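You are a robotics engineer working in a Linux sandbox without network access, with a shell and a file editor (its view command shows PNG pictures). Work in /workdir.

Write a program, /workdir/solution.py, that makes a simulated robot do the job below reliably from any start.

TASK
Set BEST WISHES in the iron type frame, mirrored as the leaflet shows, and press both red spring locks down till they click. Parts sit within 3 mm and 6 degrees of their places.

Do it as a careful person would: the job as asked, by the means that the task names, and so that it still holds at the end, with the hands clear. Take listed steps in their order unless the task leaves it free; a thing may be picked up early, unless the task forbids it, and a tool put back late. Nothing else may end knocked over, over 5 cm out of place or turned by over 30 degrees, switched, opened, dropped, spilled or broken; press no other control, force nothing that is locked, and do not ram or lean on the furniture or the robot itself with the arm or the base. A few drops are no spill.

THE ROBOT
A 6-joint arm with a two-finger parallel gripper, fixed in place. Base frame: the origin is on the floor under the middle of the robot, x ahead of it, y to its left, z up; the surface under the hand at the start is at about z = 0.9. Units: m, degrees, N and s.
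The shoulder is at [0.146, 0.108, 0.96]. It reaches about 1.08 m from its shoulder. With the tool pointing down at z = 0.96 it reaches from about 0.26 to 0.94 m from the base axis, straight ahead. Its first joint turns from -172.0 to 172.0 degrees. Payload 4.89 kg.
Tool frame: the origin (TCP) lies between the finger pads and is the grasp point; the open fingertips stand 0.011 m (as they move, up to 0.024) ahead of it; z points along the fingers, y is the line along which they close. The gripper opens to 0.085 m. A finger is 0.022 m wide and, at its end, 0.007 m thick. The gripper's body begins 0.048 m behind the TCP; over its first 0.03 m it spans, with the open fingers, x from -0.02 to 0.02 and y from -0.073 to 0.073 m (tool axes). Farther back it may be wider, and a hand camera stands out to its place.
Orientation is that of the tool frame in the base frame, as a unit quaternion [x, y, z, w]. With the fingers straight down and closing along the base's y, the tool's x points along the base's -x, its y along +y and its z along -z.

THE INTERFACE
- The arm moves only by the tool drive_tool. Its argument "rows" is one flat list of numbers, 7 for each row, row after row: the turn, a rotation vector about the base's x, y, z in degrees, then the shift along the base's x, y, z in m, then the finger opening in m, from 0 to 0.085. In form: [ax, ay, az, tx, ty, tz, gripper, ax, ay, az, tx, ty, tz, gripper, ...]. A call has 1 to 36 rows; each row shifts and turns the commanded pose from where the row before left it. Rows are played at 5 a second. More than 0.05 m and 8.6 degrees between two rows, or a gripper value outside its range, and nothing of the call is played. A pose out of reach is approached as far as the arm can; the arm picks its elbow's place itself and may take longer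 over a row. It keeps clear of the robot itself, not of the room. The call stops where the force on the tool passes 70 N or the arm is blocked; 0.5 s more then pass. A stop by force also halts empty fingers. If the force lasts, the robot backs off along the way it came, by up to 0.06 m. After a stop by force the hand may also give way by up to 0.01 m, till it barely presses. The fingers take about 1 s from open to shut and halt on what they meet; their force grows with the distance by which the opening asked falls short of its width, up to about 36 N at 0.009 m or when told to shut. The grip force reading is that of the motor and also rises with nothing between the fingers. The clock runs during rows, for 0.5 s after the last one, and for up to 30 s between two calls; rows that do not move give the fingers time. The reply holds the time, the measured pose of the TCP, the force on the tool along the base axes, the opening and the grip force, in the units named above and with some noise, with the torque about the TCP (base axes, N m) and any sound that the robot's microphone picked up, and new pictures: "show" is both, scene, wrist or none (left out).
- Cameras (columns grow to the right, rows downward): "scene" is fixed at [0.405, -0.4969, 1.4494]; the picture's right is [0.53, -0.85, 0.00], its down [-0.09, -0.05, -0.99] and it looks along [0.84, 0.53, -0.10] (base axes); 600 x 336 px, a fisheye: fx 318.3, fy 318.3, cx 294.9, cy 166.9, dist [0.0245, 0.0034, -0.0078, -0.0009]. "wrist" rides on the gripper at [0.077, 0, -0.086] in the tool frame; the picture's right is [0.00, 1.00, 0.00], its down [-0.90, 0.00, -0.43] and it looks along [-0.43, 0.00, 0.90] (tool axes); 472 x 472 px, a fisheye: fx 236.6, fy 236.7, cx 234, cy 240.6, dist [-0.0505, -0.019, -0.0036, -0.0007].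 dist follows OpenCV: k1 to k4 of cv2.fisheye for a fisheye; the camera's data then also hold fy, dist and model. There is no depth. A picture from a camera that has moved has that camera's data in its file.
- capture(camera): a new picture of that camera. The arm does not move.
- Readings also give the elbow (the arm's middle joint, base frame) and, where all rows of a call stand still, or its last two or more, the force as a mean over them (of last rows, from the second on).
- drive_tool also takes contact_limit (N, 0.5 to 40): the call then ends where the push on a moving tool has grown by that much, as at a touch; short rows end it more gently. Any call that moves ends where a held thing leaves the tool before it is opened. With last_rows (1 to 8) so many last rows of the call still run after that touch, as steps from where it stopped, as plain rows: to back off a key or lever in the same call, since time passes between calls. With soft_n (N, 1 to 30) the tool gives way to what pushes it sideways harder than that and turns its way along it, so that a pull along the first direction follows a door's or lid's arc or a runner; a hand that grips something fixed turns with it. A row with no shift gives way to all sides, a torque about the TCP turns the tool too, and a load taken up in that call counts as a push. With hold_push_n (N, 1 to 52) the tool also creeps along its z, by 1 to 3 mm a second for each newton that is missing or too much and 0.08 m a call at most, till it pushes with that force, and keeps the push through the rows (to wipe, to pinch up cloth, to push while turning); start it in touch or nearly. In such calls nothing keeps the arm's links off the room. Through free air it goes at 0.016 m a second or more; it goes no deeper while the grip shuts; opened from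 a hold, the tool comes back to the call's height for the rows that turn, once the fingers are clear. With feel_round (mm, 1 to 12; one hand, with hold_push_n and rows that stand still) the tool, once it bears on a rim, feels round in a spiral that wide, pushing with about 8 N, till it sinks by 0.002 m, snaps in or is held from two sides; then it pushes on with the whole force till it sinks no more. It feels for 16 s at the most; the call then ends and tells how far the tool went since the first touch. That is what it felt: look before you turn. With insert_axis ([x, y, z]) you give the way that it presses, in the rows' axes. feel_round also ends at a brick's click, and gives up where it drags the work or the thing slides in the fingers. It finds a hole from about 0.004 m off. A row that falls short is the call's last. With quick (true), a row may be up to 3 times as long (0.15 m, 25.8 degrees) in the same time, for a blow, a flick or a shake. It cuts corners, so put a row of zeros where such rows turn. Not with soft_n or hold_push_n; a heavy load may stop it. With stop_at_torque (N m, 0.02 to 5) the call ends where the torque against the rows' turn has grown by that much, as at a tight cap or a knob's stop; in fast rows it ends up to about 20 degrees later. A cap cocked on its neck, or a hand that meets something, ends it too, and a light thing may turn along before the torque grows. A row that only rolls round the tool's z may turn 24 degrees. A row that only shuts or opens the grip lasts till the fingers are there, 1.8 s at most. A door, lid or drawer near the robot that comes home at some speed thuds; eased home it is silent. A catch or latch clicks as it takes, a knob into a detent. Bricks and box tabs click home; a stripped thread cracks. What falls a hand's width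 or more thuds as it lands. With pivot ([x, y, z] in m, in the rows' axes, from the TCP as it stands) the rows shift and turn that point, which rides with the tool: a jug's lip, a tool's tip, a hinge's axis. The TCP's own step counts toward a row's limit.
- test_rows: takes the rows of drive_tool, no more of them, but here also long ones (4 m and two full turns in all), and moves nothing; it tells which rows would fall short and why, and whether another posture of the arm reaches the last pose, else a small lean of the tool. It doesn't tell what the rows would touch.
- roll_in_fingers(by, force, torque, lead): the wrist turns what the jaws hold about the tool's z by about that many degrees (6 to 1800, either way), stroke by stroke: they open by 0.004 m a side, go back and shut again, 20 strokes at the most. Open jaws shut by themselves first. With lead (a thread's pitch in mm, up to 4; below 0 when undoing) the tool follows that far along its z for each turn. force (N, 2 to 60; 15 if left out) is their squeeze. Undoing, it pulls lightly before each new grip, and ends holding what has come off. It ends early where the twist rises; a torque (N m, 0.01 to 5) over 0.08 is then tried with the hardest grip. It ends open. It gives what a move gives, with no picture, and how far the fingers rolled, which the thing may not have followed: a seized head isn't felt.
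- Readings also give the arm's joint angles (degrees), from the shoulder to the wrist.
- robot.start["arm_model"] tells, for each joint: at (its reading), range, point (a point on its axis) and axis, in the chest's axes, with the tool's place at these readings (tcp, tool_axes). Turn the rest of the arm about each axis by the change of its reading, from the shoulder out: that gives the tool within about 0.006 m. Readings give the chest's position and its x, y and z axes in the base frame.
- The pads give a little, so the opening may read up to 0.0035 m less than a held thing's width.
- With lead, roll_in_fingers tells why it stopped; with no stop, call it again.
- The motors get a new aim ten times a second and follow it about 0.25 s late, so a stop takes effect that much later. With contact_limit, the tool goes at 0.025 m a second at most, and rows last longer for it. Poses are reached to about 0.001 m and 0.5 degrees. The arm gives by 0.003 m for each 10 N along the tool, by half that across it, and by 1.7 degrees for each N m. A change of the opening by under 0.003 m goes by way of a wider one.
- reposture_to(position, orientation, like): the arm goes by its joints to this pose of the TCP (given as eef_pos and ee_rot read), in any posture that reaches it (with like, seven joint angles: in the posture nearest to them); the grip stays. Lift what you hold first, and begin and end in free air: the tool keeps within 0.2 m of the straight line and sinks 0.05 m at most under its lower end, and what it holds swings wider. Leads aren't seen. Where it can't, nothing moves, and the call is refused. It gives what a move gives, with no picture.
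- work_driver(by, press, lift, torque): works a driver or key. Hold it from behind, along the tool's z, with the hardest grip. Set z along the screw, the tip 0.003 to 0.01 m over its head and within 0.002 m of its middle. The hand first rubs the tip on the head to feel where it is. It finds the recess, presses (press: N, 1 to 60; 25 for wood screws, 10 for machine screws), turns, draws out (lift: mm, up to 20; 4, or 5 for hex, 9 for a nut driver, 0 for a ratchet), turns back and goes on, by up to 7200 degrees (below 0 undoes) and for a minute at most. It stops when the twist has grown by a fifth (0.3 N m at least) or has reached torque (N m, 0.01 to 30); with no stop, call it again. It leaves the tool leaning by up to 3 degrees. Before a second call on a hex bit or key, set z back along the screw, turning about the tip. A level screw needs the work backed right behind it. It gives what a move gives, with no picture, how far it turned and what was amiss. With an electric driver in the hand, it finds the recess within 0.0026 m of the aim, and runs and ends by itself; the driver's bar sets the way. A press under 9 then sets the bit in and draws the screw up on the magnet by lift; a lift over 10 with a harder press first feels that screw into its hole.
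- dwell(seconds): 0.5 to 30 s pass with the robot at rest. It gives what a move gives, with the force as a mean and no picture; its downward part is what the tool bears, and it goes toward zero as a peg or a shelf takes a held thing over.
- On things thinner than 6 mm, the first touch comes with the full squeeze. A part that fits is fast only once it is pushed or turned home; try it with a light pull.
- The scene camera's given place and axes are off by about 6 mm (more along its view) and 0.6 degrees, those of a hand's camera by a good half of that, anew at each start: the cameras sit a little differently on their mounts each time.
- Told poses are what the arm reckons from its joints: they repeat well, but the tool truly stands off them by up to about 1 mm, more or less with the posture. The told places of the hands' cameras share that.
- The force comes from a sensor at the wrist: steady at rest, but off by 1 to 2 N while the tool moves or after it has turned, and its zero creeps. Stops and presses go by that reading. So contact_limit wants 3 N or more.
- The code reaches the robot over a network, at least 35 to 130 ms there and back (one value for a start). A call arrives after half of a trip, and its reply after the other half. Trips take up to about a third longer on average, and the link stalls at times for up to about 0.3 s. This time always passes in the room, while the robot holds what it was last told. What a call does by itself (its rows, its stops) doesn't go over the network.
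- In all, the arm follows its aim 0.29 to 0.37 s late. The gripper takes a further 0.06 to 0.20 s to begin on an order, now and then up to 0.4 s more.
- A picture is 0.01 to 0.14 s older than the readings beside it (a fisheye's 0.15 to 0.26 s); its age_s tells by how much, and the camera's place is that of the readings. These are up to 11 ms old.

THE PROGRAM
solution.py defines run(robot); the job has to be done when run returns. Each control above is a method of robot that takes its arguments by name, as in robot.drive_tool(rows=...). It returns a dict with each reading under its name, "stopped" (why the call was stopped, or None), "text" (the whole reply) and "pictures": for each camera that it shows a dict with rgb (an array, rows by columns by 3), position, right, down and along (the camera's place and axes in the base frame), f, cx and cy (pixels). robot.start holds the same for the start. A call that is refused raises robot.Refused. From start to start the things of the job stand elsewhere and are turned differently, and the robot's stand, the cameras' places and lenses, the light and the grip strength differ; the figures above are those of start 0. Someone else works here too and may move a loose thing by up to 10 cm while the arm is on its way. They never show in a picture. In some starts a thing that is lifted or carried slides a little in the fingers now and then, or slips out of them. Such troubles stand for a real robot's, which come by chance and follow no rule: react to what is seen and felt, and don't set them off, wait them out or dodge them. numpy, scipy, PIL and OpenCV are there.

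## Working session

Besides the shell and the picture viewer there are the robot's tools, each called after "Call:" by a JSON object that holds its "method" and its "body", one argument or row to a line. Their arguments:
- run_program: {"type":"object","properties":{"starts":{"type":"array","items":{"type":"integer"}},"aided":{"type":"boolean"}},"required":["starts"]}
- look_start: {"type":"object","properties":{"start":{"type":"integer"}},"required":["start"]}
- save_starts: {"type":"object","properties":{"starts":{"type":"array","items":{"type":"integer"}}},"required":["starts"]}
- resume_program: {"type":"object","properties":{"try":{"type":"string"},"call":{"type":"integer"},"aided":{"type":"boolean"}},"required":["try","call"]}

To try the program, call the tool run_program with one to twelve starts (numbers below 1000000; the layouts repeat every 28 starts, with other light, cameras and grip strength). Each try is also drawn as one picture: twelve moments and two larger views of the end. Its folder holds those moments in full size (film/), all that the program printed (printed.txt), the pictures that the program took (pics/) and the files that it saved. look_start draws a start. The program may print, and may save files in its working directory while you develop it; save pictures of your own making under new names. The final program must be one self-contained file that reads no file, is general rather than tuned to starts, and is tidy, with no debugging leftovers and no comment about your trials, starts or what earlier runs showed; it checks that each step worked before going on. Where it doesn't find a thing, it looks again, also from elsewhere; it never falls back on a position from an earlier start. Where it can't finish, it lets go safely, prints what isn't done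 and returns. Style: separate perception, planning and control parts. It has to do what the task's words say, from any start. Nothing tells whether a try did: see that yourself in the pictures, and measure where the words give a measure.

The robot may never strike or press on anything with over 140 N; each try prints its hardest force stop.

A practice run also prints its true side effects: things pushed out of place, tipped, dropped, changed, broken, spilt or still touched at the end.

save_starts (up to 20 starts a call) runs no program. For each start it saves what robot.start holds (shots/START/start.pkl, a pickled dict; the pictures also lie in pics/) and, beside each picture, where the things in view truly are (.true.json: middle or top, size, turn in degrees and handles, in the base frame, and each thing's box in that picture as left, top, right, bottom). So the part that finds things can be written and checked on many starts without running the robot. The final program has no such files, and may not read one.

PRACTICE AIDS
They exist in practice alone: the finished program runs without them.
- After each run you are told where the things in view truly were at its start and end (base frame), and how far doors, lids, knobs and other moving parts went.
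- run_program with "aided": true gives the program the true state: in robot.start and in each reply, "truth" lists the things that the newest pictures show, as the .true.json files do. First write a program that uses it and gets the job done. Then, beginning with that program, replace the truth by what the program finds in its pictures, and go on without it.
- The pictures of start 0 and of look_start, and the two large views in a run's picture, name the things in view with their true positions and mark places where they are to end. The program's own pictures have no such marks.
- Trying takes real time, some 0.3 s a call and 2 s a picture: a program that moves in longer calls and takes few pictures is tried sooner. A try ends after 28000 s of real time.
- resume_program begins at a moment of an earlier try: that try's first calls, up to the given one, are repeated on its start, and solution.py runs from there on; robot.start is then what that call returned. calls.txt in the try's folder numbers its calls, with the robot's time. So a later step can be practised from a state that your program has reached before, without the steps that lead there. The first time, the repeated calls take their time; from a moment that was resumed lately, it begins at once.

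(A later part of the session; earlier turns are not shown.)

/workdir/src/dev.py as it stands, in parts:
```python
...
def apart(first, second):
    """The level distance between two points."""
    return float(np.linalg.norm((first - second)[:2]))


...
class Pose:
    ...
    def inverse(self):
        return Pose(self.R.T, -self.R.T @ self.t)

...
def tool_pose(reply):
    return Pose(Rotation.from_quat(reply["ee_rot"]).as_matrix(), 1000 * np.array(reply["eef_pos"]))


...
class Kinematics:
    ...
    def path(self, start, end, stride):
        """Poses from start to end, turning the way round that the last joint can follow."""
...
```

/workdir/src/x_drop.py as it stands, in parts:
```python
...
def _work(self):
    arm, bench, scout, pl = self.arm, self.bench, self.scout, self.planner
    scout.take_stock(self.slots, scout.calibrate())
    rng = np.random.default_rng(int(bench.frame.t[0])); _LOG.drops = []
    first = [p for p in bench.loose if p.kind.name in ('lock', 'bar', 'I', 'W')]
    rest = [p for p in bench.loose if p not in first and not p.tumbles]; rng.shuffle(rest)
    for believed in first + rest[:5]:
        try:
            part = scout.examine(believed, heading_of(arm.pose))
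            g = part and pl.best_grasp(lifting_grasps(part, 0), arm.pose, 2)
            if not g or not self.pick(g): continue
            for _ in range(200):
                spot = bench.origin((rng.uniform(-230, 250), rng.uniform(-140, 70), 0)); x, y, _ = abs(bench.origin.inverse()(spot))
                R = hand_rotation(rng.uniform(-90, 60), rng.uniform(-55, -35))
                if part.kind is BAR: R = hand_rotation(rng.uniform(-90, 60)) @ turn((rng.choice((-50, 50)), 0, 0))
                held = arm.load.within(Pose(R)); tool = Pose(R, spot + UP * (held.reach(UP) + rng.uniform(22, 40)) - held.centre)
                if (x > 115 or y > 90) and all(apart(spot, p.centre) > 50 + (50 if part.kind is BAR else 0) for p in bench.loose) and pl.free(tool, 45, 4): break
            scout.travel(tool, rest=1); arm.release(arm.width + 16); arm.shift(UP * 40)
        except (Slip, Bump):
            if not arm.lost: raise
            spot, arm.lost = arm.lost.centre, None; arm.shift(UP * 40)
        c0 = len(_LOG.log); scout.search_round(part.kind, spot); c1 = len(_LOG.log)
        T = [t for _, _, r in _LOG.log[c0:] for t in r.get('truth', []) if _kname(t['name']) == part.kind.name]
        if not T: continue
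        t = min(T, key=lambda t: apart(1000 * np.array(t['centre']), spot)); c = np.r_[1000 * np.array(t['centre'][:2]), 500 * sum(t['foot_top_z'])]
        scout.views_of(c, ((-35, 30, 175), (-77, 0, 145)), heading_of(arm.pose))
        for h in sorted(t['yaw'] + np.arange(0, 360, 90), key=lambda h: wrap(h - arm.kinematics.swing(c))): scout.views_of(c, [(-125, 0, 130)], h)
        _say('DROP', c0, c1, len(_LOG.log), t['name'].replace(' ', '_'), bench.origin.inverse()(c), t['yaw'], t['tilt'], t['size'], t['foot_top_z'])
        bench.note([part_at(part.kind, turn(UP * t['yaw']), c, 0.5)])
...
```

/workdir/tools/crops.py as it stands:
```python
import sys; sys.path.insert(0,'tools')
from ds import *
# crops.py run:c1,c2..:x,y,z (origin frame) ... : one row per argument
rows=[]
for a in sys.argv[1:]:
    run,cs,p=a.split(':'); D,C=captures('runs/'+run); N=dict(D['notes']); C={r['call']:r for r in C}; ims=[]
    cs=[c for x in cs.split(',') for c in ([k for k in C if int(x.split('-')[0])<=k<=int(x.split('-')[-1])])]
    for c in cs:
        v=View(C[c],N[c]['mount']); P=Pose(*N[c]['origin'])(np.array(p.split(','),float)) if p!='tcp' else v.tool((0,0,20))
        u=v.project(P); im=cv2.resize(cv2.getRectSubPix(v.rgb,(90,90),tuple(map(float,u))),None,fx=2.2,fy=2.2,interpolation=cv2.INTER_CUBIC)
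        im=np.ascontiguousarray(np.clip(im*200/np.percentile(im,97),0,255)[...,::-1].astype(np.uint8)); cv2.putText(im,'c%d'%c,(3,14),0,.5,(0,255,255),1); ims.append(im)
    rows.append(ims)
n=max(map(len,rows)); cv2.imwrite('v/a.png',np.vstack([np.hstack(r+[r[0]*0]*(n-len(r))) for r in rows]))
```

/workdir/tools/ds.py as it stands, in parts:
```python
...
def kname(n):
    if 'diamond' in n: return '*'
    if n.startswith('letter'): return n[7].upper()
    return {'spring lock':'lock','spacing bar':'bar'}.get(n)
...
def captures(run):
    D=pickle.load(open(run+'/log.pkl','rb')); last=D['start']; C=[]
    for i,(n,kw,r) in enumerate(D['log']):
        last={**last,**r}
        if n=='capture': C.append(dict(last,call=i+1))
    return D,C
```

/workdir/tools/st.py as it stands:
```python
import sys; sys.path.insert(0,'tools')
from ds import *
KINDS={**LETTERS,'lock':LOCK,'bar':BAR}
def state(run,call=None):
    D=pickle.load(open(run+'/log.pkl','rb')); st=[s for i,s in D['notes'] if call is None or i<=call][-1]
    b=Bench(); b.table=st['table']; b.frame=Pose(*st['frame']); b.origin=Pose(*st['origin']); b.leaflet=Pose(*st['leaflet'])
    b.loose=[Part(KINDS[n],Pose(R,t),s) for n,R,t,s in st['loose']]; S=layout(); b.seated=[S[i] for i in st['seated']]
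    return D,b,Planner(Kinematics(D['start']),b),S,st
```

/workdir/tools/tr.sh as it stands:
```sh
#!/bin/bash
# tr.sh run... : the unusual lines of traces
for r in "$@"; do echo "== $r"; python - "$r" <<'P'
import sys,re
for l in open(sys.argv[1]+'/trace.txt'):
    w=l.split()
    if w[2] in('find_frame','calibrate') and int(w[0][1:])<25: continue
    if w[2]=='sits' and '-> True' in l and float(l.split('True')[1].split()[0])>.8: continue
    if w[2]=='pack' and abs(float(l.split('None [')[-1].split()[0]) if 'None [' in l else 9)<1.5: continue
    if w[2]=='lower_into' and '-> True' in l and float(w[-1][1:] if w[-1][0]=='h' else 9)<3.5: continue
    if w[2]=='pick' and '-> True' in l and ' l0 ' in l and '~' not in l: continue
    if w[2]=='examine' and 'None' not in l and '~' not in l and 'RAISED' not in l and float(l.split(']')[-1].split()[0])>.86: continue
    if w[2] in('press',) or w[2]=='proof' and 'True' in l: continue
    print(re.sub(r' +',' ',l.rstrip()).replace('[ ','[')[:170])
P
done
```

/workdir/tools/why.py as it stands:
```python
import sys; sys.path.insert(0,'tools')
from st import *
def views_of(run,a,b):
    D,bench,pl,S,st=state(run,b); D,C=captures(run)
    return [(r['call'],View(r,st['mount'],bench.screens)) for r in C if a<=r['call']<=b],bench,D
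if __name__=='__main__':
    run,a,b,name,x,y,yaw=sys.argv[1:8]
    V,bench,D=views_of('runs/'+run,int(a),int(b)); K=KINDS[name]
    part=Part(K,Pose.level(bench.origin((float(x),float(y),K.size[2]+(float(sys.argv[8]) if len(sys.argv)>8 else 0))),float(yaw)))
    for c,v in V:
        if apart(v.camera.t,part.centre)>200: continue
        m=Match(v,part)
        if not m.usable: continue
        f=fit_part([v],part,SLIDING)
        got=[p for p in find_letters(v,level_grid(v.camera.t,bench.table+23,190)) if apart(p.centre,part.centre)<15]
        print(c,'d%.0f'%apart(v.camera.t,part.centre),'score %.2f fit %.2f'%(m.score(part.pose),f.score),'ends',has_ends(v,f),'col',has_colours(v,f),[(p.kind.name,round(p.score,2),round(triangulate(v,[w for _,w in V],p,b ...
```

Call:
{"method": "run_program", "body": {
  "starts": [2,7,8,9],
  "aided": true
}}

```text
start 2: the program ran to its end; ended at 818 s after 486 calls; force stops 0; side effects: none; picture: runs/026_start2/film.png
truly, at the start (base frame, m): spacing bar middle [0.388, -0.135, 0.907], turned 48.0 degrees; diamond block middle [0.869, -0.071, 0.912], turned 122.0 degrees; letter t block middle [0.578, 0.016, 0.912], turned 57.0 degrees; letter s block middle [0.756, -0.007, 0.916], turned -141.0 degrees; letter e block middle [0.661, -0.281, 0.912], turned 129.0 degrees; letter b block middle [0.851, 0.095, 0.912], turned 178.0 degrees; diamond block middle [0.8, -0.114, 0.912], turned 4.0 degrees; letter s block middle [0.602, 0.094, 0.912], turned 3.0 degrees; letter e block middle [0.636, 0.027, 0.912], turned -70.0 degrees; letter h block middle [0.733, 0.104, 0.916], turned -179.0 degrees; letter s block middle [0.578, -0.242, 0.916], turned -42.0 degrees; letter i block middle [0.713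, -0.193, 0.912], turned 8.0 degrees; letter w block middle [0.435, -0.032, 0.912], turned 19.0 degrees; spring lock middle [0.56, 0.07, 0.91], turned -147.0 degrees; spring lock middle [0.542, -0.044, 0.91], turned 142.0 degrees; letter o block middle [0.48, -0.25, 0.916], turned -140.0 degrees
truly, at the end (base frame, m): spacing bar middle [0.647, -0.11, 0.92], turned -135.0 degrees; diamond block middle [0.69, -0.091, 0.925], turned -135.0 degrees; letter t block middle [0.68, -0.101, 0.925], turned -135.0 degrees; letter s block middle [0.666, -0.066, 0.925], turned -135.0 degrees; letter e block middle [0.66, -0.121, 0.925], turned -135.0 degrees; letter b block middle [0.65, -0.131, 0.925], turned -135.0 degrees; diamond block middle [0.639, -0.141, 0.925], turned -135.0 degrees; letter s block middle [0.67, -0.111, 0.925], turned -135.0 degrees; letter e block middle [0.657, -0.075, 0.925], turned -135.0 degrees; letter h block middle [0.646, -0.086, 0.925], turned 45.0 degrees; letter s block middle [0.636, -0.096, 0.925], turned 45.0 degrees; letter i block middle [0.628, -0.104, 0.925], turned -135.0 degrees; letter w block middle [0.618, -0.115, 0.925], turned -135.0 degrees; spring lock middle [0.628, -0.153, 0.924], turned -134.0 degrees; spring lock middle [0.604, -0.128, 0.924], turned -134.0 degrees; iron type frame middle [0.647, -0.109, 0.911], turned -135.0 degrees
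The type is set and both locks have clicked.

start 7: the program ran to its end; ended at 1540 s after 682 calls; force stops 0; side effects: none; picture: runs/026_start7/film.png
truly, at the start (base frame, m): spacing bar middle [0.631, -0.089, 0.907], turned 18.0 degrees; diamond block middle [0.554, -0.055, 0.912], turned -101.0 degrees; letter t block middle [0.406, -0.313, 0.912], turned 163.0 degrees; letter s block middle [0.689, 0.086, 0.912], turned 157.0 degrees; letter e block middle [0.627, -0.367, 0.916], turned -179.0 degrees; letter b block middle [0.823, -0.266, 0.912], turned -138.0 degrees; diamond block middle [0.739, -0.32, 0.912], turned 159.0 degrees; letter s block middle [0.847, -0.207, 0.912], turned 11.0 degrees; letter e block middle [0.605, -0.391, 0.916], turned -134.0 degrees; letter h block middle [0.862, 0.099, 0.912], turned -117.0 degrees; letter s block middle [0.541, -0.428, 0.912], turned 35.0 degrees; letter i block middle [0.704, -0.355, 0.912], turned 9.0 degrees; letter w block middle [0.595, -0.032, 0.912], turned -105.0 degrees; spring lock middle [0.762, 0.133, 0.91], turned -72.0 degrees; spring lock middle [0.466, -0.152, 0.91], turned 177.0 degrees; letter o block middle [0.528, -0.302, 0.916], turned -141.0 degrees
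truly, at the end (base frame, m): spacing bar middle [0.717, -0.18, 0.92], turned 45.0 degrees; diamond block middle [0.554, -0.055, 0.912], turned -101.0 degrees; letter t block middle [0.751, -0.173, 0.929], turned -135.0 degrees; letter e block middle [0.627, -0.367, 0.916], turned -179.0 degrees; letter b block middle [0.823, -0.266, 0.912], turned -138.0 degrees; diamond block middle [0.76, -0.161, 0.925], turned -135.0 degrees; letter s block middle [0.847, -0.207, 0.912], turned 11.0 degrees; letter e block middle [0.605, -0.391, 0.916], turned -134.0 degrees; letter h block middle [0.862, 0.099, 0.912], turned -117.0 degrees; letter s block middle [0.541, -0.428, 0.912], turned 35.0 degrees; letter i block middle [0.704, -0.355, 0.912], turned 9.0 degrees; letter w block middle [0.595, -0.032, 0.912], turned -105.0 degrees; spring lock middle [0.762, 0.133, 0.91], turned -72.0 degrees; spring lock middle [0.466, -0.152, 0.91], turned 177.0 degrees; iron type frame middle [0.718, -0.18, 0.911], turned -135.0 degrees; type tray middle [0.566, -0.304, 0.905], turned -135.0 degrees
Stopped: Failure('no T is to be found')
Not done: set T, set S, set E, set B, set *, set S, set E, set H, set S, set I, set W, set lock, set lock, click a lock, click a lock

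start 8: the program ran to its end; ended at 2249 s after 1054 calls; force stops 0; side effects: none; picture: runs/026_start8/film.png
truly, at the start (base frame, m): spacing bar middle [0.439, -0.121, 0.907], turned -40.0 degrees; diamond block middle [0.644, 0.137, 0.912], turned 98.0 degrees; letter t block middle [0.494, -0.102, 0.912], turned 31.0 degrees; letter s block middle [0.569, 0.037, 0.912], turned -48.0 degrees; letter e block middle [0.289, -0.208, 0.912], turned 90.0 degrees; letter b block middle [0.724, -0.011, 0.916], turned -4.0 degrees; diamond block middle [0.416, -0.411, 0.912], turned -86.0 degrees; letter s block middle [0.586, 0.111, 0.912], turned 119.0 degrees; letter e block middle [0.345, -0.152, 0.912], turned 63.0 degrees; letter h block middle [0.424, -0.052, 0.912], turned 139.0 degrees; letter s block middle [0.698, -0.255, 0.912], turned 133.0 degrees; letter i block middle [0.524, 0.028, 0.912], turned 113.0 degrees; letter w block middle [0.761, -0.05, 0.916], turned -84.0 degrees; spring lock middle [0.575, -0.03, 0.91], turned 105.0 degrees; spring lock middle [0.668, 0.192, 0.91], turned -176.0 degrees; letter o block middle [0.422, -0.267, 0.916], turned -141.0 degrees
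truly, at the end (base frame, m): spacing bar middle [0.612, -0.145, 0.92], turned -135.0 degrees; diamond block middle [0.654, -0.126, 0.925], turned -135.0 degrees; letter t block middle [0.644, -0.137, 0.925], turned -135.0 degrees; letter s block middle [0.634, -0.147, 0.925], turned 45.0 degrees; letter e block middle [0.624, -0.156, 0.925], turned -135.0 degrees; letter b block middle [0.614, -0.166, 0.925], turned -135.0 degrees; diamond block middle [0.603, -0.177, 0.925], turned -136.0 degrees; letter s block middle [0.632, -0.125, 0.944], turned -135.0 degrees; letter e block middle [0.621, -0.111, 0.925], turned -135.0 degrees; letter h block middle [0.611, -0.121, 0.925], turned -135.0 degrees; letter s block middle [0.631, -0.101, 0.925], turned -135.0 degrees; letter i block middle [0.524, 0.028, 0.912], turned 113.0 degrees; letter w block middle [0.761, -0.05, 0.916], turned -84.0 degrees; spring lock middle [0.575, -0.03, 0.91], turned 105.0 degrees; iron type frame middle [0.612, -0.145, 0.911], turned -135.0 degrees; type tray middle [0.46, -0.269, 0.905], turned -135.0 degrees
Stopped: Failure('the S cannot be gripped where it is')
Not done: set S, set I, set W, set lock, set lock, click a lock, click a lock

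start 9: the program ran to its end; ended at 2477 s after 1123 calls; force stops 0; side effects: none; picture: runs/026_start9/film.png
truly, at the start (base frame, m): spacing bar middle [0.678, 0.072, 0.907], turned -145.0 degrees; diamond block middle [0.987, 0.012, 0.912], turned -33.0 degrees; letter t block middle [0.628, -0.212, 0.916], turned -59.0 degrees; letter s block middle [0.828, 0.273, 0.912], turned -163.0 degrees; letter e block middle [0.548, -0.291, 0.912], turned 177.0 degrees; letter b block middle [0.628, 0.002, 0.912], turned 129.0 degrees; diamond block middle [0.499, 0.025, 0.912], turned -70.0 degrees; letter s block middle [0.604, 0.068, 0.912], turned 166.0 degrees; letter e block middle [0.424, -0.218, 0.912], turned -152.0 degrees; letter h block middle [0.71, 0.184, 0.916], turned 75.0 degrees; letter s block middle [0.488, -0.026, 0.912], turned 115.0 degrees; letter i block middle [0.385, -0.162, 0.912], turned -6.0 degrees; letter w block middle [0.861, -0.07, 0.912], turned -131.0 degrees; spring lock middle [0.797, -0.135, 0.91], turned -59.0 degrees; spring lock middle [0.653, 0.142, 0.91], turned -70.0 degrees; type tray middle [0.8, 0.155, 0.905], turned -132.0 degrees
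truly, at the end (base frame, m): spacing bar middle [0.718, -0.039, 0.92], turned -135.0 degrees; diamond block middle [0.71, -0.071, 0.925], turned 45.0 degrees; letter t block middle [0.75, -0.031, 0.925], turned -135.0 degrees; letter s block middle [0.74, -0.041, 0.925], turned 45.0 degrees; letter e block middle [0.727, -0.006, 0.925], turned -140.0 degrees; letter b block middle [0.721, -0.06, 0.925], turned -135.0 degrees; diamond block middle [0.761, -0.02, 0.925], turned 45.0 degrees; letter s block middle [0.652, 0.084, 0.91], turned -135.0 degrees; letter e block middle [0.731, -0.05, 0.925], turned -135.0 degrees; letter h block middle [0.716, -0.016, 0.925], turned -139.0 degrees; letter s block middle [0.737, 0.004, 0.925], turned -135.0 degrees; letter i block middle [0.385, -0.162, 0.912], turned -6.0 degrees; letter w block middle [0.861, -0.07, 0.912], turned -131.0 degrees; spring lock middle [0.797, -0.135, 0.91], turned -59.0 degrees; spring lock middle [0.653, 0.142, 0.91], turned -70.0 degrees; iron type frame middle [0.718, -0.039, 0.911], turned -135.0 degrees
Stopped: Failure('no S is to be found')
Not done: set S, set I, set W, set lock, set lock, click a lock, click a lock
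```

```bash
cd /workdir; tools/tr.sh runs/026_* | grep -v '! snap'
```

```text
== runs/026_start2
c60 t86 take_stock . . -> None | **BEEHILOSSSTWbll cpu42
c141 t242 ! None INJECTED: the held thing left the tool [1.1 -22.1 82.9]
c164 t296 examine E~[-51.8 -87.8 6.5] 0.43 -119.7 -> E~[-52.4 -87.4 6.5] 0.87 cpu7
c164 t296 search_round E . -> None E~[-52.4 -87.4 6.5] 0.87 | *BEEHILOSSWll cpu34
c252 t438 examine E~[-52.4 -87.4 6.5] 0.87 -80.0 -> E~[-52.3 -87.7 6.5] 0.82 cpu10
c256 t454 pick G(E~[-52.3 -87.7 6.5] 0.82 h55 l0 w23) -> True w23.2
c261 t462 put_down [-40. -126. 26.1] -> E~[-40. -119.7 6.7] 0.82
c273 t485 examine E~[-40. -119.7 6.7] 0.82 45.1 -> E~[-40. -119. 6.5] 0.83 cpu8
c277 t500 pick G(E~[-40. -119. 6.5] 0.83 h180 l-50 w21) -> True w20.7
c282 t510 put_down [-21.3 -120. 26.7] -> E[-40.3 -120. 10.8] 0.83
c347 t608 ! None INJECTED: the held thing left the tool [13.7 67.5 82.5]
c358 t618 search_round I . -> None | ILOWlll cpu9
c402 t692 examine lock[-66.5 -188. 10.5] 0.97 33.5 -> None
c412 t702 search_round lock . -> None | LOll cpu8
c438 t746 ! None INJECTED: the held thing left the tool [13.2 -90.9 79.9]
c449 t756 search_round lock . -> None | LOl cpu8
== runs/026_start7
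c62 t102 take_stock . . -> None | **BEEHILOSSSTWbll cpu38
c71 t147 ! None INJECTED: the held thing left the tool [-24.9 0.2 72.7]
c86 t168 search_round bar . -> None | **BEEHILOSSSTWbll cpu8
c138 t239 ! None INJECTED: the held thing left the tool [-25.9 0.1 82.4]
c161 t295 examine T~[-29.8 9.3 33.5] 0.32 45.4 -> None cpu6
c173 t324 examine T~~~[-20.1 18. 28.5] 0.09 -172.2 -> None cpu6
c173 t324 search_round T . -> None | *BEEHIILOSSSWll cpu34
c247 t478 examine T~~~[214.2 69. 11.5] 0.24 -44.7 -> None
c259 t506 examine T~~~[7. -25.5 28.5] 0.11 105.0 -> None cpu7
c271 t534 examine T~~~[49. 20.7 28.5] 0.11 -164.8 -> None cpu6
c283 t563 examine T~~~[89.7 -241.1 11.5] 0.11 -164.5 -> None
c283 t563 search_all T . -> None | *BEEHIILOSSSWll cpu154
c359 t723 examine T~~~[213.7 68.9 11.5] 0.23 15.3 -> None
c371 t752 examine T~~~[165. -236.7 11.5] 0.12 105.4 -> None cpu3
c383 t776 examine T~~~[108.9 -235.1 11.5] 0.11 -164.7 -> None
c395 t801 examine T~~~[57.1 -236.5 11.5] 0.11 -164.5 -> None
c395 t801 search_all T . -> None | *BEEHIILOSSSWll cpu142
c467 t934 examine T~~~[20.4 -25.8 28.5] 0.11 -44.7 -> None cpu6
c479 t963 examine T~~~[-35.8 -23.7 28.5] 0.11 -164.5 -> None cpu6
c491 t991 examine T~~~[-23.1 28.9 28.5] 0.10 -164.7 -> T~~~[-29.2 11.7 28.5] 0.19 cpu7
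c491 t991 search_all T . -> None T~~~[-29.2 11.7 28.5] 0.19 | *BEEHIILOSSSTWll cpu139
c503 t1032 examine T~~~[-29.2 11.7 28.5] 0.19 -134.8 -> None cpu5
c525 t1089 examine T~~~[-85.4 -63.1 28.5] 0.15 -164.4 -> T~~~[-86.2 -62.4 28.5] 0.13 cpu5
c525 t1089 search_round T . -> None T~~~[-86.2 -62.4 28.5] 0.13 | *BEEHIILOSSSTWll cpu25
c537 t1119 examine T~~~[-86.2 -62.4 28.5] 0.13 -134.8 -> None cpu5
c559 t1180 examine T~~~[87.2 -60.2 28.5] 0.16 -164.7 -> T~~~[88. -61.9 28.5] 0.12 cpu6
c559 t1180 search_round T . -> None T~~~[88. -61.9 28.5] 0.12 L[-31.7 -58.6 4.3] 0.77 | *BEEHIILLOSSSTWll cpu29
c571 t1210 examine T~~~[88. -61.9 28.5] 0.12 -134.8 -> None cpu5
c593 t1270 examine T~[-25.8 -53.6 23.5] 0.29 -164.6 -> None cpu8
c605 t1298 examine T~~~[-15.6 11.3 28.5] 0.25 -157.2 -> None cpu5
c618 t1327 examine T~~~[85.5 62.6 28.5] 0.14 -165.1 -> T~~~[85.9 62.8 28.5] 0.11 cpu6
c618 t1327 search_round T . -> None T~~~[85.9 62.8 28.5] 0.11 L[-31.7 -58.6 4.3] 0.77 | *BEEHIILLOSSSTWll cpu39
c632 t1371 examine T~~~[85.9 62.8 28.5] 0.11 135.2 -> T~~~[87.5 62.1 28.5] 0.11 cpu4
c638 t1393 pick G(T~~~[87.5 62.1 28.5] 0.11 h-90 l0 w42) -> False w53.6
c653 t1440 examine T~~~[87.5 62.1 28.5] 0.11 135.2 -> T~~~[87.1 62.2 28.5] 0.11 cpu6
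c659 t1465 pick G(T~~~[87.1 62.2 28.5] 0.11 h-90 l0 w42) -> False w53.6
c674 t1514 examine T~~~[87.1 62.2 28.5] 0.11 135.2 -> T~~~[87.1 62.2 28.5] 0.12 cpu6
c680 t1537 pick G(T~~~[87.1 62.2 28.5] 0.12 h-90 l0 w42) -> False w53.6
== runs/026_start8
c60 t88 take_stock . . -> None | **BEEHILOSSSTWbll cpu40
c177 t300 ! None INJECTED: the held thing left the tool [283.3 39.7 82.6]
c200 t340 examine *~~[327. 75.2 11.5] 0.42 -69.6 -> *~~[327. 75.2 11.5] 0.37 cpu3
c200 t340 search_round * . -> None *~~[327. 75.2 11.5] 0.37 | *EHILOSSWll cpu10
c212 t366 examine *~~[327. 75.2 11.5] 0.37 -172.5 -> *~~[327. 75.2 11.5] 0.32 cpu3
c216 t376 pick G(*~~[327. 75.2 11.5] 0.32 h-35 l0 w15) -> True w15.1
c221 t384 put_down [60. -120. 36.5] -> *~~[60.1 -120. 11.5] 0.32
c233 t407 examine *~~[60.1 -120. 11.5] 0.32 -134.7 -> *~~[59.4 -120.7 11.5] 0.44 cpu6
c237 t420 pick G(*~~[59.4 -120.7 11.5] 0.44 h-0 l-50 w15) -> True w15.1
c242 t429 put_down [46.2 -120. 26.9] -> *~[60.5 -120. 10.2] 0.44
c255 t454 examine *~[60.5 -120. 10.2] 0.44 -134.7 -> *~[59.9 -120. 10.5] 0.86 cpu7
c259 t468 pick G(*~[59.9 -120. 10.5] 0.86 h-0 l-50 w15) -> True w15.1
c264 t477 put_down [45.2 -120. 26.9] -> *[60.2 -120. 11.9] 0.86
c328 t588 ! None INJECTED: the held thing left the tool [43.2 -92.5 83.2]
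c339 t598 search_round H . -> None | HILOSWll cpu8
c366 t649 ! None INJECTED: the held thing left the tool [-24.8 -0.5 82.9]
c389 t706 examine S~[-29.3 -6.7 46.5] 0.39 45.2 -> S~~[-27.9 -5.3 47.5] 0.30 cpu6
c389 t706 search_round S . -> None S~~[-27.9 -5.3 47.5] 0.30 | ILOSWll cpu28
c401 t736 examine S~~[-27.9 -5.3 47.5] 0.30 -117.5 -> S~~[-27.2 -4.6 47.5] 0.29 cpu7
c406 t750 pick G(S~~[-27.2 -4.6 47.5] 0.29 h-3 l0 w14) -> False w24.8
c418 t773 examine S~~[-27.2 -4.6 47.5] 0.29 -137.5 -> None cpu6
c440 t833 examine S~~~[87.1 -60.7 28.5] 0.12 -167.0 -> S~~~[87.6 -61.4 28.5] 0.12 cpu5
c440 t833 search_round S . -> None S~~~[87.6 -61.4 28.5] 0.12 | ILOSWll cpu27
c452 t862 examine S~~~[87.6 -61.4 28.5] 0.12 -134.8 -> None cpu5
c474 t927 examine S~~[-11.9 -27.7 47.5] 0.28 -164.4 -> None cpu6
c486 t956 examine S~~~[-85.7 -63.1 28.5] 0.15 -165.2 -> S~~~[-86.8 -62.2 28.5] 0.12 cpu6
c486 t956 search_round S . -> None S~~~[-86.8 -62.2 28.5] 0.12 | ILOSWll cpu38
c498 t986 examine S~~~[-86.8 -62.2 28.5] 0.12 -134.8 -> None cpu6
c520 t1051 examine S~~~[49.9 -17.2 28.5] 0.16 -164.6 -> S~~~[49.9 -11.6 28.5] 0.09 cpu7
c520 t1051 search_round S . -> None S~~~[49.9 -11.6 28.5] 0.09 | ILOSWll cpu32
c533 t1093 examine S~~~[49.9 -11.6 28.5] 0.09 135.2 -> S~~~[43.6 -23.2 28.5] 0.10 cpu7
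c539 t1117 pick G(S~~~[43.6 -23.2 28.5] 0.10 h-90 l0 w42) -> False w53.2
c551 t1146 examine S~~~[43.6 -23.2 28.5] 0.10 135.2 -> S~~~[45.8 -23.8 28.5] 0.09 cpu6
c557 t1168 pick G(S~~~[45.8 -23.8 28.5] 0.09 h-90 l0 w42) -> False w53.2
c569 t1197 examine S~~~[45.8 -23.8 28.5] 0.09 -44.8 -> None cpu7
c591 t1255 examine S~[7.1 12.4 42.9] 0.28 -164.8 -> None cpu7
c603 t1285 examine S~~~[0.6 -25.5 28.5] 0.11 -165.1 -> None cpu8
c616 t1318 examine S~~~[117. 145.4 11.5] 0.10 -164.9 -> None cpu3
c629 t1346 examine S~~~[84.7 63.2 28.5] 0.10 165.3 -> S~~~[86.8 62.4 28.5] 0.12 cpu5
c629 t1346 search_round S . -> None S~~~[86.8 62.4 28.5] 0.12 | ILOSWll cpu41
c642 t1378 examine S~~~[86.8 62.4 28.5] 0.12 -134.8 -> None cpu5
c664 t1435 examine S~~~[-82.5 62.9 28.5] 0.10 165.5 -> S~~~[-87.1 62.5 28.5] 0.12 cpu5
c664 t1435 search_round S . -> None S~~~[-87.1 62.5 28.5] 0.12 | ILOSWll cpu29
c676 t1463 examine S~~~[-87.1 62.5 28.5] 0.12 135.2 -> None cpu5
c698 t1518 examine S~~~[-143.3 127.8 11.5] 0.09 135.4 -> None
c698 t1518 search_round S . -> None | ILOWll cpu27
c770 t1649 examine S~~~[143.1 -241. 11.5] 0.13 -44.9 -> None
c782 t1673 examine S~~~[90.6 -240.8 11.5] 0.12 -164.7 -> None
c794 t1692 examine S~~~[242. -240.2 11.5] 0.10 -164.1 -> None
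c806 t1717 examine S~~~[42.3 -239.2 11.5] 0.10 -121.3 -> S~~~[36.4 -243. 11.5] 0.10
c806 t1717 search_all S . -> None S~~~[36.4 -243. 11.5] 0.10 | ILOSWll cpu132
c818 t1744 examine S~~~[36.4 -243. 11.5] 0.10 -134.8 -> None
c840 t1788 examine S~~~[27.7 -16.6 28.5] 0.10 -165.1 -> None cpu7
c840 t1788 search_round S . -> None | ILOWll cpu14
c913 t1925 examine S~~~[158.7 -237.1 11.5] 0.11 15.3 -> None
c925 t1950 examine S~~~[31.4 -235.3 11.5] 0.10 -14.8 -> None
c937 t1972 examine S~~~[401.2 -241.3 11.5] 0.10 -164.8 -> None
c950 t2010 examine S~~~[36.1 -25.3 28.5] 0.10 116.5 -> S~~~[49.4 -12.2 28.5] 0.09 cpu7
c950 t2010 search_all S . -> None S~~~[49.4 -12.2 28.5] 0.09 | ILOSWll cpu138
c963 t2052 examine S~~~[49.4 -12.2 28.5] 0.09 135.2 -> S~~~[43.4 -22.8 28.5] 0.11 cpu7
c968 t2070 pick G(S~~~[43.4 -22.8 28.5] 0.11 h90 l0 w42) -> False w53.2
c1040 t2199 examine S~~~[-4.3 -34. 28.5] 0.25 -44.7 -> S~~~[6.3 -23.5 28.5] 0.09 cpu7
c1040 t2199 search_all S . -> None S~~~[6.3 -23.5 28.5] 0.09 | ILOSWll cpu124
c1052 t2236 examine S~~~[6.3 -23.5 28.5] 0.09 171.2 -> S~~~[-3.2 -19.1 28.5] 0.25 cpu7
== runs/026_start9
c64 t104 take_stock . . -> None | **BEEHILOSSSTWbll cpu39
c73 t149 ! None INJECTED: the held thing left the tool [-24.8 -0.6 72. ]
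c88 t183 examine bar~~~[-24.4 -0. 28.5] 0.09 45.0 -> bar[-24.3 -0. 30.5] 0.92
c88 t183 search_round bar . -> None | **BEEHILOSSSTWbll cpu22
c110 t211 lower_into bar[0. 0. 20.5] 0.00 -> True h5.3
c141 t260 ! None INJECTED: the held thing left the tool [25.9 0.6 81.8]
c164 t318 examine T~~[20.5 -13. 34.5] 0.33 -134.8 -> T~[20.6 -13.7 24.5] 0.86 cpu6
c164 t318 search_round T . -> None T~[20.6 -13.7 24.5] 0.86 | *BEEHILOSSSTWll cpu31
c176 t348 examine T~[20.6 -13.7 24.5] 0.86 -42.5 -> T~~~[20.9 -16.1 28.5] 0.17 cpu6
c181 t368 pick G(T~~~[20.9 -16.1 28.5] 0.17 h-90 l0 w42) -> True w14.4
c186 t376 put_down [80. -174. 34.4] -> T~~~[80. -168. 11.3] 0.17
c198 t403 examine T~~~[80. -168. 11.3] 0.17 135.1 -> T~[79.3 -176.6 10.5] 0.93 cpu4
c203 t422 pick G(T~[79.3 -176.6 10.5] 0.93 h-90 l-50 w14) -> True w14.4
c208 t432 put_down [90.5 -125.5 26.9] -> T[79.9 -136.1 11.4] 0.93
c238 t476 ! None INJECTED: the held thing left the tool [-24.2 0.6 83.4]
c261 t536 examine S~~[-30.6 -11.5 24.5] 0.47 45.0 -> L~[-31.2 -11.5 24.5] 0.90 cpu7
c273 t565 examine S~~[36.5 -56.1 47.5] 0.37 -165.1 -> None cpu6
c285 t593 examine S~~~[-17.3 -26.4 28.5] 0.13 -164.8 -> S~~~[3.6 -25.9 28.5] 0.09 cpu7
c285 t593 search_round S . -> None S~~~[3.6 -25.9 28.5] 0.09 L~[-31.2 -11.5 24.5] 0.90 | *BEEHILLOSSSWll cpu46
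c298 t636 examine S~~~[3.6 -25.9 28.5] 0.09 147.1 -> S~~~[25.5 -25.2 28.5] 0.09 cpu5
c304 t657 pick G(S~~~[25.5 -25.2 28.5] 0.09 h-90 l0 w42) -> False w52.9
c316 t685 examine S~~~[25.5 -25.2 28.5] 0.09 135.1 -> S~~~[44.6 -19.8 28.5] 0.14 cpu7
c322 t708 pick G(S~~~[44.6 -19.8 28.5] 0.14 h-90 l0 w42) -> False w53.6
c334 t736 examine S~~~[44.6 -19.8 28.5] 0.14 -44.9 -> S~~~[48.5 -19.1 28.5] 0.11 cpu7
c340 t759 pick G(S~~~[48.5 -19.1 28.5] 0.11 h-90 l0 w42) -> False w53.3
c352 t789 examine L~[-31.2 -11.5 24.5] 0.90 130.0 -> L~[-29.1 -10.8 33.5] 0.40 cpu8
c357 t808 pick G(L~[-29.1 -10.8 33.5] 0.40 h-95 l0 w12) -> True w14.1
c362 t814 put_down [-40. -126. 34.5] -> L~[-40. -119.9 9.7] 0.40
c423 t904 examine *[-226.1 154.8 11.5] 0.94 147.4 -> None
c434 t925 search_round * . -> None L~[-40. -119.9 9.7] 0.40 | *EHILLOSWll cpu5
c439 t942 examine *[-226. 154.6 11.5] 0.93 147.5 -> None
c450 t960 search_round * . -> None L~[-40. -119.9 9.7] 0.40 | *EHILLOSWll cpu6
c455 t980 examine *[-226.1 154.6 11.5] 0.95 147.2 -> *[-226.5 153.7 8.3] 0.78
c459 t987 pick G(*[-226.5 153.7 8.3] 0.78 h-78 l-15 w21) -> True w20.7
c460 t990 ! None INJECTED: the held thing left the tool [-145.2 64.6 78.4]
c460 t990 put_down [40. -124.7 35.5] RAISED Slip()
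c471 t1000 search_round * . -> None L~[-40. -119.9 9.7] 0.40 | *EHILLOSWll cpu7
c521 t1080 lower_into E[-30.6 -16.9 24.5] 0.00 -> True h3.7
c616 t1245 examine S~~~[-40.2 -144.7 11.5] 0.12 -44.8 -> S~~~[-40.5 -144.2 11.5] 0.16
c616 t1245 search_all S . -> None S~~~[-40.5 -144.2 11.5] 0.16 L~[-40. -119.9 9.7] 0.40 | ILLOSWll cpu130
c629 t1282 examine S~~~[-40.5 -144.2 11.5] 0.16 135.0 -> None
c651 t1330 examine S~~~[86.7 -59.3 28.5] 0.14 -164.8 -> S~~~[87.9 -61.2 28.5] 0.11 cpu5
c651 t1330 search_round S . -> None S~~~[87.9 -61.2 28.5] 0.11 L~[-40. -119.9 9.7] 0.40 | ILLOSWll cpu19
c663 t1359 examine S~~~[87.9 -61.2 28.5] 0.11 -135.0 -> None cpu5
c685 t1412 examine S~[15.2 56.9 23.5] 0.30 -164.7 -> None cpu7
c697 t1444 examine S~~~[-85.2 -63. 28.5] 0.16 135.1 -> None cpu6
c709 t1466 examine S~~~[85.5 63. 28.5] 0.15 -165.2 -> S~~~[84.5 63. 28.5] 0.11 cpu6
c709 t1466 search_round S . -> None S~~~[84.5 63. 28.5] 0.11 L[131.3 98.4 11.5] 0.77 L~[-40. -119.9 9.7] 0.40 | ILLLOSWll cpu40
c721 t1494 examine S~~~[84.5 63. 28.5] 0.11 135.0 -> S~~~[83.1 64.4 28.5] 0.09 cpu6
c726 t1509 pick G(S~~~[83.1 64.4 28.5] 0.09 h-90 l0 w42) -> False w52.9
c738 t1532 examine S~~~[83.1 64.4 28.5] 0.09 135.0 -> None cpu5
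c761 t1602 examine S~~[60.6 166.3 11.5] 0.28 135.2 -> None cpu4
c773 t1630 examine S~~~[43.5 13.5 28.5] 0.15 142.8 -> None cpu6
c785 t1657 examine S~~~[27.8 41. 28.5] 0.11 -164.6 -> None cpu4
c797 t1684 examine S~~~[1.6 40.3 28.5] 0.11 -164.9 -> None cpu6
c797 t1684 search_round S . -> None L[49.8 3.5 15.5] 0.80 L[131.3 98.4 11.5] 0.77 L~[-40. -119.9 9.7] 0.40 | ILLLLOWll cpu48
c870 t1829 examine S~~~[-40.3 -144.7 11.5] 0.14 14.9 -> S~~~[-40.7 -144.2 11.5] 0.18
c870 t1829 search_all S . -> None S~~~[-40.7 -144.2 11.5] 0.18 L[49.8 3.5 15.5] 0.80 L[131.3 98.4 11.5] 0.77 L~[-40. -119.9 9.7] 0.40 | ILLLLOSWll cpu140
c883 t1866 examine S~~~[-40.7 -144.2 11.5] 0.18 135.0 -> None
c905 t1914 examine S~~~[50.5 -13.5 28.5] 0.21 -164.9 -> S~~~[48.7 -19.7 28.5] 0.13 cpu5
c905 t1914 search_round S . -> None S~~~[48.7 -19.7 28.5] 0.13 L[49.8 3.5 15.5] 0.80 L[131.3 98.4 11.5] 0.77 L~[-40. -119.9 9.7] 0.40 | ILLLLOSWll cpu18
c917 t1944 examine S~~~[48.7 -19.7 28.5] 0.13 -45.0 -> S~~~[48. -21.8 28.5] 0.10 cpu7
c923 t1967 pick G(S~~~[48. -21.8 28.5] 0.10 h-90 l0 w42) -> False w53.3
c935 t1995 examine S~~~[48. -21.8 28.5] 0.10 -45.0 -> S~~~[48.6 -16.9 28.5] 0.10 cpu7
c940 t2013 pick G(S~~~[48.6 -16.9 28.5] 0.10 h90 l0 w42) -> False w53.3
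c952 t2037 examine S~~~[48.6 -16.9 28.5] 0.10 -45.0 -> S~~~[41.1 -23.9 28.5] 0.09 cpu7
c958 t2060 pick G(S~~~[41.1 -23.9 28.5] 0.09 h-90 l0 w42) -> False w53.3
c1032 t2215 examine S~~~[-1.7 -37.5 28.5] 0.25 -44.8 -> S~~~[-5.9 -38.9 28.5] 0.09 cpu6
c1032 t2215 search_all S . -> None S~~~[-5.9 -38.9 28.5] 0.09 L[49.8 3.5 15.5] 0.80 L[131.3 98.4 11.5] 0.77 L~[-40. -119.9 9.7] 0.40 | ILLLLOSWll cpu133
c1045 t2257 examine S~~~[-5.9 -38.9 28.5] 0.09 135.0 -> None cpu8
c1067 t2322 examine S~~~[46.8 -14. 28.5] 0.13 -165.4 -> S~~~[48.1 -17.4 28.5] 0.13 cpu7
c1067 t2322 search_round S . -> None S~~~[48.1 -17.4 28.5] 0.13 L[49.8 3.5 15.5] 0.80 L[131.3 98.4 11.5] 0.77 L~[-40. -119.9 9.7] 0.40 | ILLLLOSWll cpu33
c1080 t2364 examine S~~~[48.1 -17.4 28.5] 0.13 135.0 -> S~~~[36. -24.7 28.5] 0.12 cpu7
c1086 t2387 pick G(S~~~[36. -24.7 28.5] 0.12 h-90 l0 w42) -> False w53.6
c1098 t2416 examine S~~~[36. -24.7 28.5] 0.12 135.0 -> S~~~[42.6 -20.1 28.5] 0.12 cpu6
c1103 t2431 pick G(S~~~[42.6 -20.1 28.5] 0.12 h90 l0 w42) -> False w52.9
c1115 t2454 examine S~~~[42.6 -20.1 28.5] 0.12 -45.0 -> S~~~[48.5 -16.7 28.5] 0.12 cpu5
c1121 t2475 pick G(S~~~[48.5 -16.7 28.5] 0.12 h-90 l0 w42) -> False w53.6
```

```bash
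cd /workdir && grep -H "left the tool" runs/*/trace.txt | grep -v INJECTED | sed 's/  */ /g' | cut -c1-150; for r in runs/*/; do [ -f $r/trace.txt ] && echo -n "$(basename $r):$(grep -c 'pick G.*True' $r/trace.txt) "; done; echo; python tools/crops.py 026_start7:139-161:-28,15,30 026_start8:367-389:-28,-6,44 026_start9:239-261:-30,-12,28
```

```text
runs/013_start0/trace.txt:c103 t174 ! None stopped in row 9: the held thing left the tool; the commanded pose is now the measured one
runs/017_start12/trace.txt:c126 t224 ! None stopped in row 9: the held thing left the tool; th [ 38.1 -144.4 82.6]
runs/017_start12/trace.txt:c437 t811 ! None stopped in row 15: the held thing left the tool; t [ 11.1 -190.4 69.5]
runs/019_start18/trace.txt:c95 t164 ! None stopped in row 8: the held thing left the tool; th [174. -44.4 79.7]
013_start0:35 014_start0:9 014_start1:2 014_start5:6 015_start1:14 015_start4:9 015_start5:6 016_start1:17 016_start5:16 017_start12:22 017_start15:16 017_start5:16 017_start6:16 018_start16:10 018_start17:10 018_start19:9 019_start18:3 020_start18:5 021_start16:10 021_start18:14 022_start16:6 022_start19:8 023_start16:6 023_start18:9 024_start16:9 025_start0:17 025_start16:15 025_start17:16 025_start19:15 025_start3:16 025_start4:19 026_start2:20 026_start7:4 026_start8:16 026_start9:17 
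```

View /workdir/v/a.png

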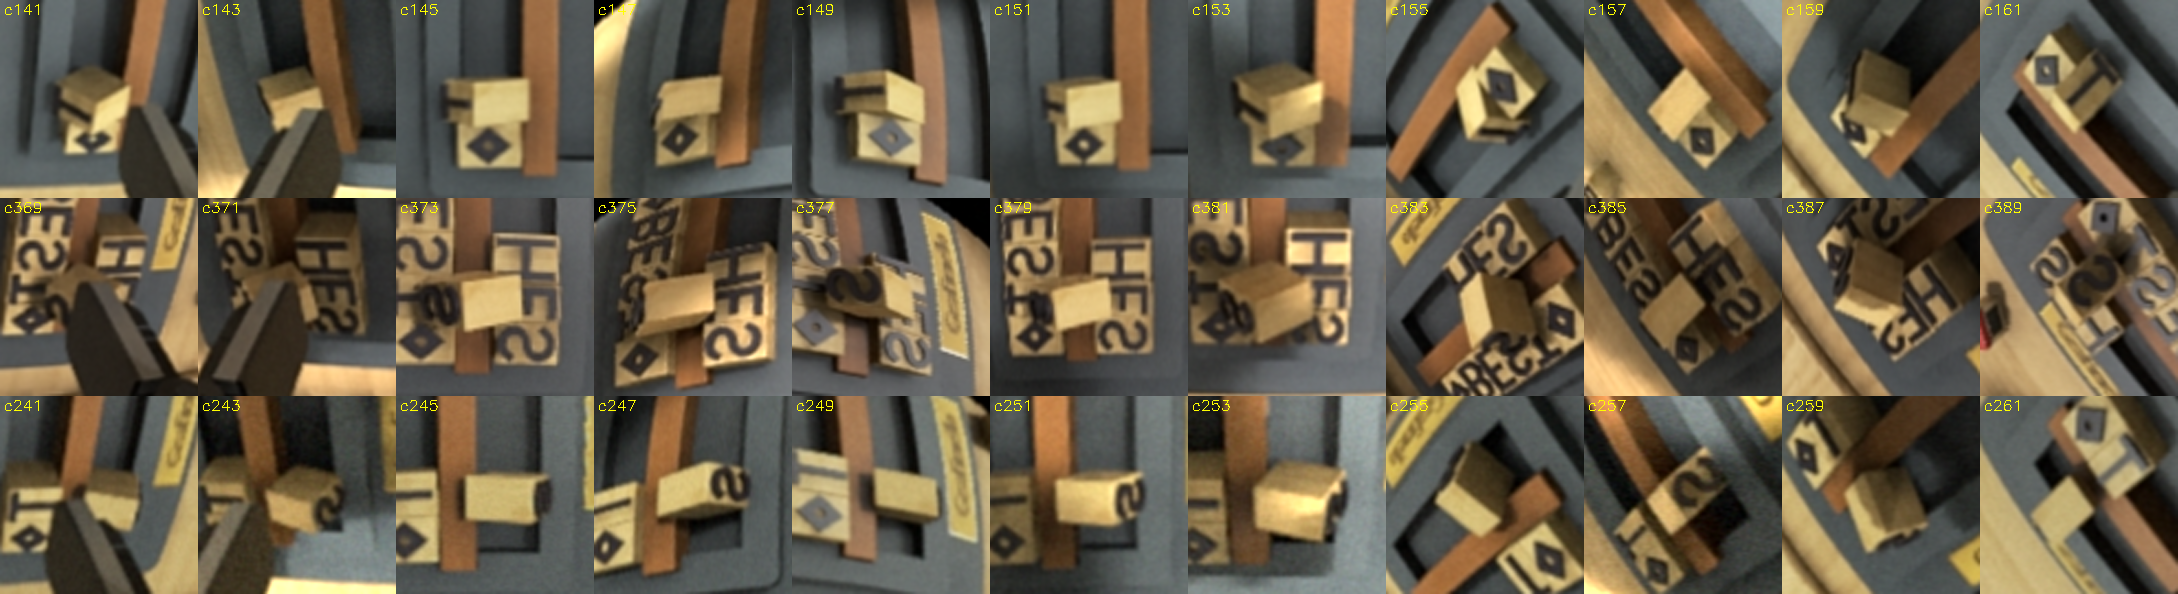

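```bash
cd /workdir && cat tools/drops.py | head -40; cat > tools/cases.py <<'E'
import sys; sys.path.insert(0,'tools')
from why import *
def cases(run):
    """after each slip: the views up to the end of the first close look, the state, and the truth of the lost part"""
    D,C=captures(run); L=D['log']; out=[]
    for i,(n,kw,r) in enumerate(L):
        if 'left the tool' not in str(r.get('stopped')): continue
        caps=[c for c in C if i+1<c['call']<=i+25]
        st=[s for j,s in D['notes'] if j<=i][-1]; here=tool_pose(r).t
        odd=[t for c in caps[:5] for t in c.get('truth',[]) if kname(t['name']) and apart(1000*np.array(t['centre']),here)<110]
        before=[t for c in C if c['call']<=i for t in c.get('truth',[])]
        new=[t for t in odd if not any(b['name']==t['name'] and np.linalg.norm(np.subtract(b['centre'],t['centre']))<.004 for b in before)]
        if new: out.append((i+1,new[0],caps))
    return out
if __name__=='__main__':
    for run in sys.argv[1:]:
        for c,t,caps in cases(run):
            D,b,pl,S,st=state(run,c+3); print(run[5:],c,kname(t['name']),b.origin.inverse()(1000*np.array(t['centre'])).round(),t.get('tilt'),t.get('foot_top_z'),len(caps))
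E
python tools/cases.py runs/026_* runs/017_start12
```

```text
import sys,re; sys.path.insert(0,'tools')
from st import *
def drops(pattern='runs/018_*'):
    for run in sorted(glob.glob(pattern)):
        D,C=captures(run); N=dict(D['notes'])
        for l in open(run+'/trace.txt'):
            if ' DROP ' not in l: continue
            w=l.replace('[',' ').replace(']',' ').replace(',',' ').split(); c0,c1,c2=map(int,w[3:6]); kind=KINDS[kname(w[6].replace('_',' '))]
            _,b,pl,S,st=state(run,c2) if 0 else (0,None,0,0,N[max(k for k in N if k<=c2)])
            b=Bench(); b.table=st['table']; b.frame=Pose(*st['frame']); b.origin=Pose(*st['origin']); b.leaflet=Pose(*st['leaflet'])
            c=b.origin(np.array(w[7:10],float)); T={}
            for r in C:
                if c0<r['call']<=c2:
                    for t in r.get('truth',[]):
                        if kname(t['name']): T[tuple(t['centre'])]=t
            b.loose=[part_at(KINDS[kname(t['name'])],turn(UP*t['yaw']),1000*np.array(t['centre']),.9) for t in T.values() if apart(1000*np.array(t['centre']),c)>5]
            V=lambda a,z:[View(r,st['mount'],b.screens) for r in C if a<r['call']<=z]
            yield dict(run=run[-7:],call=c1,kind=kind,c=c,yaw=float(w[10]),tilt=float(w[11]),top=1000*float(w[-1])-900,b=b,far=V(c0,c1),near=V(c1,c2))
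026_start2 141 E [-53.00 -88.00   6.00] 90 [0.9, 0.913] 11
026_start2 347 I [13.00 61.00 25.00] 0 [0.913, 0.936] 8
026_start2 438 lock [  17.00 -100.00   10.00] 0 [0.9, 0.921] 8
026_start7 71 bar [-25.00  -0.00  27.00] 7 [0.913, 0.941] 9
026_start7 138 T [-28.00  19.00  29.00] 52 [0.914, 0.945] 11
026_start8 177 * [327.00  75.00  12.00] 180 [0.9, 0.923] 11
026_start8 328 H [  47.00 -103.00   12.00] 0 [0.9, 0.923] 8
026_start8 366 S [-29.00   1.00  45.00] 53 [0.929, 0.96] 11
026_start9 73 bar [-23.00  -0.00  27.00] 7 [0.913, 0.941] 9
026_start9 141 T [ 20.00 -18.00  29.00] 58 [0.914, 0.944] 11
026_start9 238 S [-30.00 -17.00  30.00] 68 [0.916, 0.944] 11
026_start9 460 * [-165.00   89.00   12.00] 0 [0.9, 0.923] 8
017_start12 126 S [  75.00 -179.00   10.00] 90 [0.9, 0.921] 7
017_start12 437 S [  73.00 -200.00   12.00] 180 [0.9, 0.923] 10
```

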